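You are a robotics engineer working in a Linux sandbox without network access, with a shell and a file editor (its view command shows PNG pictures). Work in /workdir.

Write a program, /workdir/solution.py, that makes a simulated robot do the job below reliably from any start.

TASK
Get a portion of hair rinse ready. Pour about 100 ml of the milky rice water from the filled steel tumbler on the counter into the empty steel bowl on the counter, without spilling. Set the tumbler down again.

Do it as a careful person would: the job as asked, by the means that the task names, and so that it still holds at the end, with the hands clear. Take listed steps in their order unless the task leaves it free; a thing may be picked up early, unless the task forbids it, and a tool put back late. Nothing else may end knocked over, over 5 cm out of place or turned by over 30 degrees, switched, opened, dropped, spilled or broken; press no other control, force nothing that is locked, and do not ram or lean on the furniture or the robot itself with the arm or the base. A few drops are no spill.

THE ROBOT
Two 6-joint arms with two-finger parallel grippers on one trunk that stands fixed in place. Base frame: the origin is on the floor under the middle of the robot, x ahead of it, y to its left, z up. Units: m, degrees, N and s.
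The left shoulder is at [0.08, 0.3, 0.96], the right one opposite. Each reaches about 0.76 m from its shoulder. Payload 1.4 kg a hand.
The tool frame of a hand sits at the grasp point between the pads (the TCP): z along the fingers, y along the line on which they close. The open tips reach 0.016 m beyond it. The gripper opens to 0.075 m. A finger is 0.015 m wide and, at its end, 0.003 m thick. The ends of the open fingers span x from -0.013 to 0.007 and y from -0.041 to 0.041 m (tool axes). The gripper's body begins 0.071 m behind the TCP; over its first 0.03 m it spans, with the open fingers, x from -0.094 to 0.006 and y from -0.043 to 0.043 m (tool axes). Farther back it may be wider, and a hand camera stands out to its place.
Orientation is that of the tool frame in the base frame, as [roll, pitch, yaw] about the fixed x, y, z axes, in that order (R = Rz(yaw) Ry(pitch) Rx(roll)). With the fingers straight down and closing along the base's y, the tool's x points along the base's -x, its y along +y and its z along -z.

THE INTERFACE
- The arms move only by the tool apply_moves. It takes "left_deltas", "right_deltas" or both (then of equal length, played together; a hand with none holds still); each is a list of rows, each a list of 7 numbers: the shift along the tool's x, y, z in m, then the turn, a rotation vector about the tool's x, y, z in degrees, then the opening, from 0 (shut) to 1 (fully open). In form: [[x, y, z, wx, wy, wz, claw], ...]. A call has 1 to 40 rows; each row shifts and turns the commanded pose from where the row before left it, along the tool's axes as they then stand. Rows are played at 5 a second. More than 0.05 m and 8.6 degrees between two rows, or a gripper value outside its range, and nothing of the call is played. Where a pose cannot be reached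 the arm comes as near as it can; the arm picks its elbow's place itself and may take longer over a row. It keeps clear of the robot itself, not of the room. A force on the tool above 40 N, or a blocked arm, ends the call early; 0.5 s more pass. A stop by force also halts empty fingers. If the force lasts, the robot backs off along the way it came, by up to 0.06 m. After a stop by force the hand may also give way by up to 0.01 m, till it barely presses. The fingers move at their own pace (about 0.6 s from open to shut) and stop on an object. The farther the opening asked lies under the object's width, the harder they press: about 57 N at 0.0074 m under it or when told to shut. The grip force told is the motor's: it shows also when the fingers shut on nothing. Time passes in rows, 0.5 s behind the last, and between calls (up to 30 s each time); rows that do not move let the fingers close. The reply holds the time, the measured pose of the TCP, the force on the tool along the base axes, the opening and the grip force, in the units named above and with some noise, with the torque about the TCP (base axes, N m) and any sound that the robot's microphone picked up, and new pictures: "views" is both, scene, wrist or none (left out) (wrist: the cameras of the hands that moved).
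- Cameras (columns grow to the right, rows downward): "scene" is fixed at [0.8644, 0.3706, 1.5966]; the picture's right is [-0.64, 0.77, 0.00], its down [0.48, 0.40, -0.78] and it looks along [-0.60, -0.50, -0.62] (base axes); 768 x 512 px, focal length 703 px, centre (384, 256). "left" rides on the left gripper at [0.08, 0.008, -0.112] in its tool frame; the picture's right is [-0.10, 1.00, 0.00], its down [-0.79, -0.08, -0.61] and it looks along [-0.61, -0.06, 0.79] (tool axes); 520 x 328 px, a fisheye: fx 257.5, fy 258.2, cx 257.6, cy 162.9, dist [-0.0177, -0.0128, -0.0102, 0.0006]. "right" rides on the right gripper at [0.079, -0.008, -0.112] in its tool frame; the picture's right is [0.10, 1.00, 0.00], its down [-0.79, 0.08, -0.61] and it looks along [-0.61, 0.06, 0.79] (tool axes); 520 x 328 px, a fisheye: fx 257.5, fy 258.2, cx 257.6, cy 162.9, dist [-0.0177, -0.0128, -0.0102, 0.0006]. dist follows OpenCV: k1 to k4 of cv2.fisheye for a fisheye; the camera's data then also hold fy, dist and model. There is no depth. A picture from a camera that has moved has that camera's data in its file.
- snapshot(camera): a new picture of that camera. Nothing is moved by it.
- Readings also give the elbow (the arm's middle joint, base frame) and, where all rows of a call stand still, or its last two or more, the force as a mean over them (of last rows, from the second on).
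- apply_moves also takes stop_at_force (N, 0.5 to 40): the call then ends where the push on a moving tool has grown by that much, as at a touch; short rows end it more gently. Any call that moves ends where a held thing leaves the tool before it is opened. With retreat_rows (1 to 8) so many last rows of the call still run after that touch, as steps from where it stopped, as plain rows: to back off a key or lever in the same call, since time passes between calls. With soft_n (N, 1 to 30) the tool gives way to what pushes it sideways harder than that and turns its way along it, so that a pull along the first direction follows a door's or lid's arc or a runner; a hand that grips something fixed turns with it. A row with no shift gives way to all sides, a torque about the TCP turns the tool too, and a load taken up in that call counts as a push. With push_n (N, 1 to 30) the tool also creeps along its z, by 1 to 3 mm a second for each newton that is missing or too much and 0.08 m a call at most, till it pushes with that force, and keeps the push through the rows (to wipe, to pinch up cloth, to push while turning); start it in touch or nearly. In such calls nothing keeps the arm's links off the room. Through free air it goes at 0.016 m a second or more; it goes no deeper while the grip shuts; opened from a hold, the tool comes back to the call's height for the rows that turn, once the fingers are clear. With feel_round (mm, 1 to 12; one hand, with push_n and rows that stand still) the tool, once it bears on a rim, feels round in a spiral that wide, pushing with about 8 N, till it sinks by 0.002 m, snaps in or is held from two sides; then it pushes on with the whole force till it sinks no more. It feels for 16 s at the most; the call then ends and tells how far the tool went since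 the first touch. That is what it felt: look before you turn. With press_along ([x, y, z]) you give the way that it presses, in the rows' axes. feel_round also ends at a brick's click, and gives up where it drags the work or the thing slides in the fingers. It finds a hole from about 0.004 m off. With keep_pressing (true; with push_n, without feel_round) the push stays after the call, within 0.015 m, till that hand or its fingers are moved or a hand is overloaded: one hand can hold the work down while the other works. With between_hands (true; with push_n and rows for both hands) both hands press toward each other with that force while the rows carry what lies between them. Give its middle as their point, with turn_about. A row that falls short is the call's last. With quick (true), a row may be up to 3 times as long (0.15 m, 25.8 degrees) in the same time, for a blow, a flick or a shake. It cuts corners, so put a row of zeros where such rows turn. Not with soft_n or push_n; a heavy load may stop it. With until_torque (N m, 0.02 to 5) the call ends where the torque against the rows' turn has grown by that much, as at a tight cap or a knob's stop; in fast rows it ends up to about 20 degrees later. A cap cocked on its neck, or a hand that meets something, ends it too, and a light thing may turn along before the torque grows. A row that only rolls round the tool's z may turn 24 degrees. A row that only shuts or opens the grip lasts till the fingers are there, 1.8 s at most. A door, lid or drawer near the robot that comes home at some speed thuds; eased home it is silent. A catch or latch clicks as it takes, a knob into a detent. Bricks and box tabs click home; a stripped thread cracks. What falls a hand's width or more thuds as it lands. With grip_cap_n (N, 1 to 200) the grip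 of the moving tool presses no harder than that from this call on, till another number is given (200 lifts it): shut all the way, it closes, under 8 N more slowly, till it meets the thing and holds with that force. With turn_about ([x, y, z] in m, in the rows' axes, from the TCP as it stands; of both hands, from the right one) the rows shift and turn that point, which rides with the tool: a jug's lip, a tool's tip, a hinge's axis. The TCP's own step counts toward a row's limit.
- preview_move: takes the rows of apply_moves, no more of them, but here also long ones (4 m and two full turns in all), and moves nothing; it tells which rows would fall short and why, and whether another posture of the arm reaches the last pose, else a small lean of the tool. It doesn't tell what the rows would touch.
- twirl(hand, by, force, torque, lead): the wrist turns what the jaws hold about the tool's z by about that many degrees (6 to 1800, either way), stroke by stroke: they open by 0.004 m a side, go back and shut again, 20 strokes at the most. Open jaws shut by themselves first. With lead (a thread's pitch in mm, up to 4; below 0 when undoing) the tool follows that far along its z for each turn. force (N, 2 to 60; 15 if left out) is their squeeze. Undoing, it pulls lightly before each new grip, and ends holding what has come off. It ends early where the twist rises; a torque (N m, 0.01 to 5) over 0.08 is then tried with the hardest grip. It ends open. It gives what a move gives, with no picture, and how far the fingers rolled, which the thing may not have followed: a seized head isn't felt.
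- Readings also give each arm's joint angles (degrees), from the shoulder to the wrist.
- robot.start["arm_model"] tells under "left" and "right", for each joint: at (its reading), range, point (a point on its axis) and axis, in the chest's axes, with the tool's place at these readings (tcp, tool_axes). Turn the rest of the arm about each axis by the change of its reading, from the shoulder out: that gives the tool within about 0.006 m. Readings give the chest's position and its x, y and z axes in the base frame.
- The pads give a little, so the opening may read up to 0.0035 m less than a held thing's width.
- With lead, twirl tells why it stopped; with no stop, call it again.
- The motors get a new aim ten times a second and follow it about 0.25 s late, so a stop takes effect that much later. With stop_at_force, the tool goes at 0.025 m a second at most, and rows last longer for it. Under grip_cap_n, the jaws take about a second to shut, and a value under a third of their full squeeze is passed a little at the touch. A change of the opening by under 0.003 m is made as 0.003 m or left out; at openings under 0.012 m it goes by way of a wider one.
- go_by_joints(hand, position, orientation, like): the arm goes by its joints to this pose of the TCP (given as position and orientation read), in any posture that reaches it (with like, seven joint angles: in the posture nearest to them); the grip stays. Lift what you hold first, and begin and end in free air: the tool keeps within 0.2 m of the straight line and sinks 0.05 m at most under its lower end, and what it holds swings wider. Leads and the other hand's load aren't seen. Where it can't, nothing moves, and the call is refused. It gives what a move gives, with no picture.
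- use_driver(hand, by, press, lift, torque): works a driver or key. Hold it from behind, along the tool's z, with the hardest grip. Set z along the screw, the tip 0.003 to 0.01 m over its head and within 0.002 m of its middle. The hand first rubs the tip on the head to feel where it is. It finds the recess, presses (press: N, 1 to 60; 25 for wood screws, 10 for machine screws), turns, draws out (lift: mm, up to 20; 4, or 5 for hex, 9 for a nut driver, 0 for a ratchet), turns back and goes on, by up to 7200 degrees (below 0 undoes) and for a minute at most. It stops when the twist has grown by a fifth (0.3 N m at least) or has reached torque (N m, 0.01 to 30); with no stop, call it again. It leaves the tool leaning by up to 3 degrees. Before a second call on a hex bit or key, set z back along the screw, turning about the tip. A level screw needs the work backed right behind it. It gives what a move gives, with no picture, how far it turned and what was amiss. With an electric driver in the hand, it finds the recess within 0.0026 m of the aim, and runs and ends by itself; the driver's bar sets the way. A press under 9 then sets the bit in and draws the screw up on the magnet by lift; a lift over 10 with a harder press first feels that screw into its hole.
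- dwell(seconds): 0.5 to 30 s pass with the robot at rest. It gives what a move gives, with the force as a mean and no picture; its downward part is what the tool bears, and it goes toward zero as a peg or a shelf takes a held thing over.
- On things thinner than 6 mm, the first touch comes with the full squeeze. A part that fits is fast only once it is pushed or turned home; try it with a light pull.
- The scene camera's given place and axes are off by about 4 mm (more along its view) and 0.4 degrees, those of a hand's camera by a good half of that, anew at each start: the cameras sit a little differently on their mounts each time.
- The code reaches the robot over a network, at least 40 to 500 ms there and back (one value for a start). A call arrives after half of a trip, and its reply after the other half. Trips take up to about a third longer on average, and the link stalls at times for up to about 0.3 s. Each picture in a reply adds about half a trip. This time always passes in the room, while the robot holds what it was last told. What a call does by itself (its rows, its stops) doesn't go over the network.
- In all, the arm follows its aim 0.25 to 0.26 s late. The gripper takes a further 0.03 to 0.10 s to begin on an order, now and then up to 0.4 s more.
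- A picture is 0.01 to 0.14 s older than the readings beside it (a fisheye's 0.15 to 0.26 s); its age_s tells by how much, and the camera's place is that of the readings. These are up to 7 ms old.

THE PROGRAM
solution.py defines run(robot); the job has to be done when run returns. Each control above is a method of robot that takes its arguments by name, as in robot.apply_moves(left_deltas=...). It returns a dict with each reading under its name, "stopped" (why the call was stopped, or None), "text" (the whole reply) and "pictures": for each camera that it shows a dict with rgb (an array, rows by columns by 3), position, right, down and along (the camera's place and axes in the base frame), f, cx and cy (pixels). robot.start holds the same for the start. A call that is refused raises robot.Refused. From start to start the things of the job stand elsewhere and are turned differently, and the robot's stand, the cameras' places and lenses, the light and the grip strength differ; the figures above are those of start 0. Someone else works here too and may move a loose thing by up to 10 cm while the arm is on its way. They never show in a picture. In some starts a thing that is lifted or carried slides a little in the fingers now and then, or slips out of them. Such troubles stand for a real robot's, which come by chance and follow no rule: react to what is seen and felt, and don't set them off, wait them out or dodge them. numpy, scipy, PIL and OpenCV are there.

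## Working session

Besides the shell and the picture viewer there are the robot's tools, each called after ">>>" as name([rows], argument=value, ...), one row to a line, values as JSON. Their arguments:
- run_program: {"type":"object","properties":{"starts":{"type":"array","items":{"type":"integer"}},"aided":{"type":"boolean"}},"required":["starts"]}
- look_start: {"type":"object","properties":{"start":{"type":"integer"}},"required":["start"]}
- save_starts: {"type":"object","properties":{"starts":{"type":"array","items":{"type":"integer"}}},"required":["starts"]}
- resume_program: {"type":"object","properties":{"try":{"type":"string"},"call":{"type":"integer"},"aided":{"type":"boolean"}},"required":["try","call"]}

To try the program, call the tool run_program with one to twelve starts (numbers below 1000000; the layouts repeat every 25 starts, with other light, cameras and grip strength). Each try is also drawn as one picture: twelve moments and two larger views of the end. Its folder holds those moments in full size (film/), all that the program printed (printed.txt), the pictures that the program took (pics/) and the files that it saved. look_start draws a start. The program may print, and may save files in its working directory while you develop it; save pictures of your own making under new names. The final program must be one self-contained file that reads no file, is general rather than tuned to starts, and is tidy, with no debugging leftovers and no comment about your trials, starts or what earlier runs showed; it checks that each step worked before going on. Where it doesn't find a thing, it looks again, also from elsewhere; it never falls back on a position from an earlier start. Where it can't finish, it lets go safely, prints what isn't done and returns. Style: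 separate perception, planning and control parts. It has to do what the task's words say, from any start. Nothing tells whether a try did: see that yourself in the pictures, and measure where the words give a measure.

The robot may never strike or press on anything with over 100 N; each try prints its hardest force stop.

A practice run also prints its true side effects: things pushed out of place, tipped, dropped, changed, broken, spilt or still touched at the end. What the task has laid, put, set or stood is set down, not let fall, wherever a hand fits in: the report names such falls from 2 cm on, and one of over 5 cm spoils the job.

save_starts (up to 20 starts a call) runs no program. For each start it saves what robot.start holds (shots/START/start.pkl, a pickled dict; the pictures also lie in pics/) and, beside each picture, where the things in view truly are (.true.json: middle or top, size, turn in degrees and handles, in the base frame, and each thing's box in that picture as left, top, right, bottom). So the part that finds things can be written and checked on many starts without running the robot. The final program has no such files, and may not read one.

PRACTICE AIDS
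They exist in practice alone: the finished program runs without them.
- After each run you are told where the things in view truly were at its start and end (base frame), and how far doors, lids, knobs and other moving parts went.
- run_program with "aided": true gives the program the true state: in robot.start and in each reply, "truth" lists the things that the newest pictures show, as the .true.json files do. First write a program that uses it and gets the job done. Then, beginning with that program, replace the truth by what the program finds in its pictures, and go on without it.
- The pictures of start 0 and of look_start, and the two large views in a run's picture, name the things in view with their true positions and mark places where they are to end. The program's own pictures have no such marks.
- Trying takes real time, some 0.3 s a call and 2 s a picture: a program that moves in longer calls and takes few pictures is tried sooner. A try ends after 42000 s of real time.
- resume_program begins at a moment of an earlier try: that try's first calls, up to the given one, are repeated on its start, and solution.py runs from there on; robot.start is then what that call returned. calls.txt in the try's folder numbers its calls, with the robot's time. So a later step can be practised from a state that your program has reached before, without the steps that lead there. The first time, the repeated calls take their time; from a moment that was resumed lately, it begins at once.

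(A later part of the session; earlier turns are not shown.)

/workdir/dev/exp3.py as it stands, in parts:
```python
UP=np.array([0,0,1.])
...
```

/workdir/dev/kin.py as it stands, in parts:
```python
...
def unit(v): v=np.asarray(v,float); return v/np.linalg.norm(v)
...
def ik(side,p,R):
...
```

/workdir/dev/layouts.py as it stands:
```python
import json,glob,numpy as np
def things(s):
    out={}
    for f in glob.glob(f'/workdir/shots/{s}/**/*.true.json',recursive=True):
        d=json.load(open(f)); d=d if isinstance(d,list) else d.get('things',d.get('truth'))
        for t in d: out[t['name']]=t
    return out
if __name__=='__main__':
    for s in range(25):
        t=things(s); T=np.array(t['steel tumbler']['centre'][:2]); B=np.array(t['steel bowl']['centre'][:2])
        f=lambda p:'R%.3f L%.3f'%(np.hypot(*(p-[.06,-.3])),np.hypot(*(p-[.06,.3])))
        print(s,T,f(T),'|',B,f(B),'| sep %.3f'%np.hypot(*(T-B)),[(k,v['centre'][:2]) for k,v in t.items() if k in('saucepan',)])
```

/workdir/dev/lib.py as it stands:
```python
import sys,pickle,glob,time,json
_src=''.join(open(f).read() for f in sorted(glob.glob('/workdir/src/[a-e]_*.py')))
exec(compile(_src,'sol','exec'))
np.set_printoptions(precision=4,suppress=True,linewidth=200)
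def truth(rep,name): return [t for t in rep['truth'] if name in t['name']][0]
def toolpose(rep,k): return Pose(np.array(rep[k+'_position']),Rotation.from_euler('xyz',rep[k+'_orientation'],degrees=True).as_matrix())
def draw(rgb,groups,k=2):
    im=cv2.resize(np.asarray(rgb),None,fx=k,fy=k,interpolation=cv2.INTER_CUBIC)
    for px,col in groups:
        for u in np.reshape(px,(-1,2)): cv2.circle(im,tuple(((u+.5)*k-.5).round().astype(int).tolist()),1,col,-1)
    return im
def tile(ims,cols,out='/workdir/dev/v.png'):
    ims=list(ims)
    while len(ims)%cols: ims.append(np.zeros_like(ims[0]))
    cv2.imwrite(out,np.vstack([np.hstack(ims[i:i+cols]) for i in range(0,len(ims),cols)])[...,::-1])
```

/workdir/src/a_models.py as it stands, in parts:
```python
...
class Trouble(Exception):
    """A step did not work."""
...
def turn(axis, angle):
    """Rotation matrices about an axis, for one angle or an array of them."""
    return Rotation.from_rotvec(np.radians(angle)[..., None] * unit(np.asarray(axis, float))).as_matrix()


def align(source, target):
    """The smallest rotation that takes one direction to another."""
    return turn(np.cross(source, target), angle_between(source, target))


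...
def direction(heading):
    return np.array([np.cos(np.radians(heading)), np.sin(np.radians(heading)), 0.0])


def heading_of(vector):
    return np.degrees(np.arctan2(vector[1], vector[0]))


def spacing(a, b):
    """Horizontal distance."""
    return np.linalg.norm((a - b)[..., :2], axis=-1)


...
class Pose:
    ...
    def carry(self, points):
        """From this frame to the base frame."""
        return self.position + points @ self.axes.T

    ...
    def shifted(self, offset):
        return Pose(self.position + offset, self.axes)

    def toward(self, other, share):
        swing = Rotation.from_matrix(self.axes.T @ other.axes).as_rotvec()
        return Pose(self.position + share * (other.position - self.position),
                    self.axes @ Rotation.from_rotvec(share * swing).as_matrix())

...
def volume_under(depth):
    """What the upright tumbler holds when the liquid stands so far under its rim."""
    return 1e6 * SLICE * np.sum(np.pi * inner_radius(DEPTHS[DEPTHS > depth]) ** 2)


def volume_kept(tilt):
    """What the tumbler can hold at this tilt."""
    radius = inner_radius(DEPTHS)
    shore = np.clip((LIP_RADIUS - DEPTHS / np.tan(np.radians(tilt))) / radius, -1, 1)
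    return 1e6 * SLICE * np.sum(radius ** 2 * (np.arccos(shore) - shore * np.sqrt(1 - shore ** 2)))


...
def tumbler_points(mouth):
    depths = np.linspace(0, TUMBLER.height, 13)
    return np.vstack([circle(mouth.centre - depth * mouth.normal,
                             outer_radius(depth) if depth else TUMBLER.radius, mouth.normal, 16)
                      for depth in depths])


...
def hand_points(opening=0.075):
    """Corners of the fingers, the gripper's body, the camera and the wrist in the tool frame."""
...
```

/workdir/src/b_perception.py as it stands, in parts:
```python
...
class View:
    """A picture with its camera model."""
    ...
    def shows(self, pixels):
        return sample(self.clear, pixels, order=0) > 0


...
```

```bash
cd /workdir; cat > src/c_planning.py <<'E'
# ======================================================================================
# Planning
# ======================================================================================

SIDES = {"right": 1, "left": -1}
JOINT_LOW = np.array([-148.0, -88.0, 2.0, -88.0, 2.0, -118.0])
JOINT_HIGH = np.array([173.0, 118.0, 175.0, 88.0, 178.0, 118.0])
LEVEL_HAND = np.array([[0.0, 0.0, 1.0], [0.0, 1.0, 0.0], [-1.0, 0.0, 0.0]])
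ENOUGH_MARGIN = 0.012
GRASP_PITCH = 28.0
GRASP_DEPTH = 0.044
GRASP_SHORT = 0.005
STAND_OFF = 0.06
LIP_SETBACK = 0.022
RIM_CLEARANCE = 0.016
CARRY_CLEARANCE = 0.035


def arm_base(side):
    return np.array([0.06, -0.3 * SIDES[side], 0.96])


def reach_margin(side, position, axes):
    """Room left to full stretch or to a joint's limit (1.5 mm a degree), for stacks of poses."""
    wrist = position - 0.166 * axes[..., 2] - 0.044 * axes[..., 0] - arm_base(side)
    swing = np.arctan2(wrist[..., 1], wrist[..., 0])
    local = np.swapaxes(turn(UP, np.degrees(swing)), -1, -2) @ axes
    slope = np.arctan2(-local[..., 2, 2], local[..., 0, 2])
    upward = np.sin(slope)[..., None] * local[..., 0, :] + np.cos(slope)[..., None] * local[..., 2, :]
    out = np.hypot(wrist[..., 0], wrist[..., 1]) - 0.02 - 0.074 * np.cos(slope)
    up = wrist[..., 2] + 0.074 * np.sin(slope)
    upper, fore, stretch = 0.264, np.hypot(0.245, 0.06), np.hypot(out, up)
    bend = np.arccos(np.clip((stretch ** 2 - upper ** 2 - fore ** 2) / (2 * upper * fore), -1, 1))
    shoulder = np.arctan2(out, up) - np.arctan2(fore * np.sin(bend), upper + fore * np.cos(bend))
    elbow = bend + np.arctan2(0.06, 0.245)
    mirror = SIDES[side]
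    joints = np.degrees(np.stack([mirror * swing, shoulder, elbow, slope - shoulder - elbow + np.pi / 2,
                                  np.pi / 2 - mirror * np.arcsin(np.clip(local[..., 1, 2], -1, 1)),
                                  mirror * np.arctan2(upward[..., 1], -upward[..., 0])], -1))
    to_limits = np.minimum(joints - JOINT_LOW, JOINT_HIGH - joints).min(-1)
    return np.minimum(0.0015 * to_limits, upper + fore - stretch)


def path_margin(side, path):
    return reach_margin(side, np.array([pose.position for pose in path]),
                        np.array([pose.axes for pose in path])).min()


def hand_axes(heading, pitch, roll=0.0):
    """Tool axes for fingers that point this way; unrolled, the camera is underneath."""
    return turn(UP, heading) @ turn([0, 1, 0], pitch) @ turn([1, 0, 0], roll) @ LEVEL_HAND


def straight_path(start, end, speed=0.12, turn_speed=30.0):
    """Poses at 5 a second that set out and arrive gently."""
    distance, angle = start.gap(end)
    count = max(2, int(np.ceil(7.5 * max(distance / speed, angle / turn_speed))))
    return [start.toward(end, share * share * (3 - 2 * share)) for share in np.arange(1, count + 1) / count]


def ready_pose(side, heading):
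    """High up and drawn in."""
    return Pose(arm_base(side) + 0.28 * direction(heading) + 0.14 * UP, hand_axes(heading, 60.0))


def parked_pose(side):
    return ready_pose(side, -35.0 * SIDES[side])


def free_route(side, start, end):
    """A path for the empty hand that the arm can follow and that stays above the vessels."""
    def lowest(pose):
        return pose.carry(hand_points())[:, 2].min()

    floor = min(TUMBLER.top + 0.03, lowest(start), lowest(end)) - 0.005
    first, last = (ready_pose(side, heading_of(pose.position - arm_base(side))) for pose in (start, end))
    hump = start.toward(end, 0.5).shifted(0.03 * UP)
    for stops in ([], [hump], [first], [last], [first, last]):
        poses = [start, *stops, end]
        path = [pose for a, b in zip(poses, poses[1:]) for pose in straight_path(a, b, 0.2, 38.0)]
        if path_margin(side, path) > 0.002 and min(map(lowest, path)) > floor:
            return path
    raise Trouble("there is no way for the hand to its next place")


def viewpoint(side, camera, target, elevation, distance):
    """A hand pose whose camera looks down on the target about so steeply, from about so far."""
    spots = np.radians([(0, 10), (0, 17), (-15, 17), (15, 17), (-28, 14), (28, 14), (-36, 8), (36, 8)])
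    rays = np.c_[np.sin(spots[:, 0]) * np.cos(spots[:, 1]), -np.sin(spots[:, 1]),
                 np.cos(spots[:, 0]) * np.cos(spots[:, 1])] @ camera.axes.T
    veer, pitch, roll, spot, farther = np.array(list(product(
        (-15, 0, 15), range(10, 91, 5), range(-100, 101, 25), range(len(spots)), (0, 0.02, 0.04, 0.07, 0.11)))).T
    axes = hand_axes(heading_of(target - arm_base(side)) + veer, pitch, roll)
    sight = np.einsum("nij,nj->ni", axes, rays[spot.astype(int)])
    position = target - (distance + farther)[:, None] * sight - axes @ camera.position
    lowest = position[:, 2] + (axes[:, 2] @ hand_points().T).min(1)
    cost = (np.abs(np.degrees(np.arcsin(-sight[:, 2])) - elevation) + 120 * farther + 0.06 * np.abs(roll)
            + 0.05 * np.abs(veer) + 3 * np.abs(spots[spot.astype(int), 0]))
    cost[(reach_margin(side, position, axes) < 0.02) | (lowest < TUMBLER.top + 0.038)] = np.inf
    best = np.argmin(cost)
    if np.isinf(cost[best]):
        raise Trouble("the camera cannot be brought to look there")
    return Pose(position[best], axes[best])


def grasp_pose(tumbler, heading):
    """From the side, with the camera between hand and counter."""
    return Pose(tumbler - GRASP_DEPTH * UP - GRASP_SHORT * direction(heading), hand_axes(heading, GRASP_PITCH))


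def sighting_pose(tumbler, heading):
    """On the way to the grasp, the last pose from which the whole rim shows."""
    return Pose(tumbler + 0.065 * UP - 0.06 * direction(heading), hand_axes(heading, 40.0))


def backed_off(grasp, rise=0.0):
    return grasp.shifted(rise * UP - STAND_OFF * direction(heading_of(grasp.axes[:, 2])))


def lifted(grasp):
    """So high that the tumbler passes over the bowl, and a little nearer to the robot."""
    return grasp.shifted((BOWL.height + CARRY_CLEARANCE) * UP - 0.015 * direction(heading_of(grasp.axes[:, 2])))


def bowl_clearance(points, bowl):
    return np.hypot(np.maximum(spacing(points, bowl) - BOWL.radius, 0), np.maximum(points[:, 2] - bowl[2], 0)).min()


def plan_grasp(side, tumbler, bowl):
    """The best heading from which to take or put down the tumbler, and the margin that it leaves."""
    corners = hand_points()
    hand = np.vstack([corners, (corners[:, None] + corners).reshape(-1, 3)[::3] / 2])
    options = []
    for veer in range(-60, 61, 10):
        heading = heading_of(tumbler - arm_base(side)) + veer
        grasp = grasp_pose(tumbler, heading)
        low = [grasp, grasp.toward(backed_off(grasp), 0.5), backed_off(grasp)]
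        reach = path_margin(side, [*low, backed_off(grasp, 0.1), lifted(grasp), sighting_pose(tumbler, heading)])
        clearance = min(bowl_clearance(pose.carry(hand), bowl) for pose in low)
        margin = min(reach, clearance - 0.003, 0.03)
        options.append((margin - 0.0001 * abs(veer), margin, heading))
    _, margin, heading = max(options)
    return heading, margin


@dataclass(frozen=True)
class Pour:
    """A way to pour: where the hand points, and how far aside from that the tumbler tips."""
    heading: float
    aside: float

    def pose(self, mouth, bowl, tilt, high=False):
        """The hand's pose at this tilt, with the lip as low over the bowl as is safe.

        mouth is the tumbler's rim in the tool frame. With high, everything stays well above
        the bowl, wherever that stands.
        """
        upright = align(mouth.normal, UP)
        upright = turn(UP, self.heading - heading_of(upright[:, 2])) @ upright
        onward = direction(self.heading + self.aside)
        tipping = turn(np.cross(UP, onward), tilt)
        axes = tipping @ upright
        lip = axes @ mouth.centre + LIP_RADIUS * tipping @ onward
        position = bowl - LIP_SETBACK * onward - lip
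        points = position + np.vstack([tumbler_points(mouth), hand_points(0.062)]) @ axes.T
        outside = np.maximum(spacing(points, bowl) - BOWL.radius - 0.008, 0)
        least = CARRY_CLEARANCE if high else np.maximum(RIM_CLEARANCE - outside, -0.02)
        return Pose(position + np.max(bowl[2] + least - points[:, 2]) * UP, axes)


def nominal_mouth():
    grasp = grasp_pose(np.zeros(3), 0.0)
    return Rim(grasp.local(np.zeros(3)), UP @ grasp.axes)


def plan_pour(side, mouth, bowl, first_tilt, last_tilt, like=None):
    """The best way to pour with this arm, and the margin that it leaves.

    The tumbler tips sideways and forward, so that the stream passes in front of the fingers
    and the hand's camera sees the bowl.
    """
    options = []
    for veer, aside in product(range(-50, 51, 10), (-72, -60, -48, 48, 60, 72)):
        pour = Pour(heading_of(bowl - arm_base(side)) + veer, aside)
        poses = [pour.pose(mouth, bowl, tilt) for tilt in np.linspace(first_tilt + 6, last_tilt + 3, 3)]
        margin = min(path_margin(side, [pour.pose(mouth, bowl, first_tilt, high=True), *poses]), 0.035)
        awkward = abs(veer) + 2 * abs(abs(aside) - 60) + 10 * (aside * SIDES[side] < 0)
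        if like is not None:
            awkward += abs(pour.heading - like.heading) + abs(aside - like.aside)
        options.append((margin - 0.0001 * awkward, margin, pour))
    _, margin, pour = max(options, key=lambda option: option[0])
    return pour, margin


def plan_arms(tumbler, bowl, first_tilt, last_tilt):
    """Which arm takes the tumbler, and None if it also pours, else where it leaves it for the other."""
    grasps = {side: plan_grasp(side, tumbler, bowl)[1] for side in SIDES}
    pours = {side: plan_pour(side, nominal_mouth(), bowl, first_tilt, last_tilt)[1] for side in SIDES}
    side = max(SIDES, key=lambda each: min(grasps[each], pours[each]) - 0.01 * spacing(tumbler, arm_base(each)))
    if min(grasps[side], pours[side]) >= ENOUGH_MARGIN:
        return side, None
    taker, pourer = max(SIDES, key=grasps.get), max(SIDES, key=pours.get)
    if taker != pourer and min(grasps[taker], pours[pourer]) >= ENOUGH_MARGIN / 2:
        spot, margin = free_spot(tumbler, bowl, SIDES)
        if margin > min(grasps[side], pours[side]):
            return taker, spot
    if min(grasps[side], pours[side]) < ENOUGH_MARGIN / 3:
        raise Trouble("the vessels are out of reach")
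    return side, None


def free_spot(tumbler, bowl, sides):
    """Where these arms best reach the tumbler on the stretch of counter between it and the bowl."""
    onward = unit((bowl - tumbler) * [1, 1, 0])
    spots = [tumbler + way * onward for way in np.arange(0, max(spacing(tumbler, bowl) - 0.15, 0.001), 0.02)]
    margins = [min(plan_grasp(side, spot, bowl)[1] for side in sides) for spot in spots]
    return spots[np.argmax(margins)], max(margins)


E
cat > dev/t_plan.py <<'E'
from lib import *
from layouts import things
import kin
st=pickle.load(open('/workdir/shots/0/start.pkl','rb'))
cam={}
for k in SIDES:
    v=View(st['pictures'][k]); tp=toolpose(st,k); cam[k]=Pose(tp.local(v.eye),tp.axes.T@v.axes)
rng=np.random.default_rng(0)
P=rng.uniform([.3,-.3,.9],[.7,.3,1.1],(500,3)); A=hand_axes(rng.uniform(-50,50,500),rng.uniform(0,80,500),rng.uniform(-90,90,500))
for k in SIDES:
    q,sl=kin.ik(k,P,A); print(np.abs(np.minimum(np.minimum(q-kin.LO,kin.HI-q).min(-1)*.0015,sl)-reach_margin(k,P,A)).max())
for s in range(25):
    t=things(s); T=np.r_[t['steel tumbler']['centre'][:2],.975]; B=np.r_[t['steel bowl']['centre'][:2],.933]
    t0=time.time(); k,spot=plan_arms(T,B,30,72); dt=time.time()-t0
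    o=f'{s:2d} {k[0]} {spot} {dt:.1f}s'
    for kk in SIDES:
        h,m=plan_grasp(kk,T,B); p,mp=plan_pour(kk,nominal_mouth(),B,30,72); o+=f' | {kk[0]} g {h-heading_of(T-arm_base(kk)):.0f} {m*1000:.0f} p {p.heading-heading_of(B-arm_base(kk)):.0f} {p.aside} {mp*1000:.0f}'
    prev=ready_pose(k,0)
    for e,D in((42,.21),(60,.15)):
        t0=time.time(); v=viewpoint(k,cam[k],T,e,D); c=v.carry(cam[k].position)-T
        o+=f' | e {np.degrees(np.arcsin(unit(c)[2])):.0f} D {np.linalg.norm(c):.2f} roll {np.degrees(np.arctan2(v.axes[2,1],-v.axes[2,0])):.0f} n {len(free_route(k,prev,v))}'; prev=v
    o+=f' n {len(free_route(k,prev,sighting_pose(T,plan_grasp(k,T,B)[0])))}'
    print(o)
p=Pour(0,60); m=nominal_mouth()
for th in(30,40,45,50,55,60,65,70,75):
    P=p.pose(m,np.zeros(3),th); print(th,'lip',(P.carry(m.centre)+LIP_RADIUS*turn(np.cross(UP,direction(60)),th)@direction(60))*1000,'tcp',P.position*1000,round(volume_kept(th),1))
print([(d,round(volume_under(d),1)) for d in(.02,.025,.03,.0345,.035,.0367,.04,.0675,.0685,.071)])
E
cd dev; python3 t_plan.py
```

```text
9.711259574274322e-13
8.874012635828876e-13
 0 r None 0.5s | r g 0 30 p 0 60 35 | l g 30 20 p 0 -60 35 | e 42 D 0.21 roll 0 n 7 | e 60 D 0.17 roll -75 n 16 n 15
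 1 l None 0.5s | r g 0 30 p 0 72 23 | l g 20 30 p 0 -60 35 | e 42 D 0.21 roll 0 n 9 | e 61 D 0.17 roll 75 n 16 n 18
 2 r [ 0.6085 -0.0193  0.975 ] 0.7s | r g 0 30 p 0 72 -32 | l g 0 -39 p 0 -60 35 | e 41 D 0.21 roll -50 n 13 | e 60 D 0.17 roll -100 n 12 n 21
 3 r None 0.5s | r g 20 30 p 0 60 35 | l g 0 30 p 0 -60 35 | e 42 D 0.21 roll 0 n 5 | e 60 D 0.17 roll -75 n 16 n 13
 4 l None 0.5s | r g 0 30 p 0 72 11 | l g 0 26 p 0 -60 35 | e 43 D 0.21 roll 75 n 23 | e 60 D 0.17 roll 100 n 6 n 21
 5 r None 0.6s | r g 0 30 p 0 60 35 | l g 0 30 p 0 -60 35 | e 42 D 0.21 roll 0 n 5 | e 60 D 0.17 roll -75 n 16 n 15
 6 r [ 0.5967 -0.0401  0.975 ] 0.6s | r g 0 30 p 0 72 -9 | l g 0 8 p 0 -60 35 | e 41 D 0.21 roll -50 n 14 | e 60 D 0.17 roll -100 n 12 n 21
 7 r [ 0.5269 -0.1247  0.975 ] 0.6s | r g 0 30 p 0 72 -15 | l g 0 9 p 0 -60 35 | e 42 D 0.21 roll 0 n 9 | e 60 D 0.17 roll -75 n 16 n 15
 8 r None 0.6s | r g 0 30 p 0 72 35 | l g 10 16 p 0 -60 35 | e 41 D 0.21 roll -50 n 14 | e 59 D 0.17 roll -75 n 6 n 15
 9 r None 0.6s | r g 0 30 p 10 60 35 | l g 0 30 p 0 -60 35 | e 42 D 0.21 roll 0 n 7 | e 60 D 0.17 roll -75 n 16 n 15
10 r None 0.5s | r g 0 30 p 0 72 29 | l g 0 6 p 0 -60 35 | e 42 D 0.21 roll 0 n 8 | e 60 D 0.17 roll -75 n 13 n 15
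11 r [ 0.5856 -0.061   0.975 ] 0.6s | r g 0 30 p 0 72 -29 | l g 0 -55 p 0 -60 35 | e 43 D 0.21 roll 50 n 9 | e 60 D 0.17 roll -75 n 26 n 15
12 l None 0.5s | r g 0 30 p 0 72 -29 | l g 0 29 p 0 -60 35 | e 43 D 0.21 roll 75 n 23 | e 60 D 0.17 roll 100 n 6 n 21
13 l None 0.5s | r g 0 30 p 0 72 -7 | l g 30 30 p 0 -60 35 | e 42 D 0.21 roll 0 n 7 | e 61 D 0.17 roll 75 n 16 n 20
14 l None 0.5s | r g 0 30 p 0 72 -70 | l g 0 30 p 0 -72 33 | e 42 D 0.21 roll -75 n 16 | e 60 D 0.17 roll 100 n 35 n 21
15 r [ 0.5889 -0.048   0.975 ] 0.7s | r g 0 30 p 0 72 -43 | l g 0 -35 p 0 -60 35 | e 43 D 0.21 roll 50 n 9 | e 60 D 0.17 roll -75 n 28 n 17
16 r None 0.6s | r g 0 30 p 0 60 35 | l g 30 30 p 0 -60 35 | e 41 D 0.21 roll -25 n 12 | e 60 D 0.17 roll -75 n 11 n 15
17 r None 0.5s | r g 0 30 p 0 72 25 | l g 0 -38 p 0 -60 35 | e 42 D 0.21 roll 75 n 14 | e 60 D 0.17 roll -100 n 35 n 21
18 r None 0.5s | r g 0 30 p 0 60 35 | l g 0 -132 p 0 -60 35 | e 41 D 0.21 roll -25 n 8 | e 60 D 0.17 roll -75 n 11 n 15
19 r None 0.5s | r g 0 30 p 0 60 35 | l g 0 -33 p 0 -60 35 | e 43 D 0.21 roll 50 n 9 | e 60 D 0.17 roll -75 n 28 n 17
20 r None 0.6s | r g 0 30 p 0 60 35 | l g 0 30 p 0 -60 35 | e 42 D 0.21 roll 0 n 7 | e 60 D 0.17 roll -75 n 16 n 15
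21 l None 0.5s | r g 0 30 p 0 72 -14 | l g 0 30 p 0 -60 35 | e 42 D 0.21 roll 0 n 12 | e 61 D 0.17 roll 75 n 13 n 15
22 r [ 0.5969 -0.0357  0.975 ] 0.6s | r g 0 30 p 0 72 11 | l g 0 2 p 0 -60 35 | e 41 D 0.21 roll -50 n 14 | e 60 D 0.17 roll -100 n 11 n 21
23 r None 0.5s | r g 0 30 p 0 72 33 | l g 0 -27 p 0 -60 35 | e 41 D 0.21 roll -25 n 8 | e 60 D 0.17 roll -75 n 11 n 15
24 r None 0.5s | r g 0 30 p 0 60 35 | l g 0 -81 p 0 -60 35 | e 42 D 0.21 roll 0 n 5 | e 60 D 0.17 roll -75 n 16 n 15
30 lip [-11.     -19.0526  90.6835] tcp [-42.0746 -64.2151  71.4283] 187.3
40 lip [-11.     -19.0526  67.3075] tcp [-43.3313 -66.3917  57.8346] 160.5
45 lip [-11.     -19.0526  58.5406] tcp [-43.6353 -66.9183  54.0859] 144.9
50 lip [-11.     -19.0526  51.221 ] tcp [-43.7195 -67.0642  51.8182] 127.2
55 lip [-11.     -19.0526  46.7688] tcp [-43.5833 -66.8282  52.4135] 106.7
60 lip [-11.     -19.0526  42.3912] tcp [-43.2276 -66.2121  53.0403] 82.5
65 lip [-11.     -19.0526  37.189 ] tcp [-42.6551 -65.2206  52.7616] 58.1
70 lip [-11.     -19.0526  31.44  ] tcp [-41.8703 -63.8613  51.8175] 36.1
75 lip [-11.     -19.0526  28.158 ] tcp [-40.8791 -62.1444  53.1854] 17.8
[(0.02, np.float64(186.8)), (0.025, np.float64(171.2)), (0.03, np.float64(156.0)), (0.0345, np.float64(142.8)), (0.035, np.float64(141.3)), (0.0367, np.float64(136.3)), (0.04, np.float64(127.1)), (0.0675, np.float64(56.5)), (0.0685, np.float64(54.2)), (0.071, np.float64(48.4))]
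```

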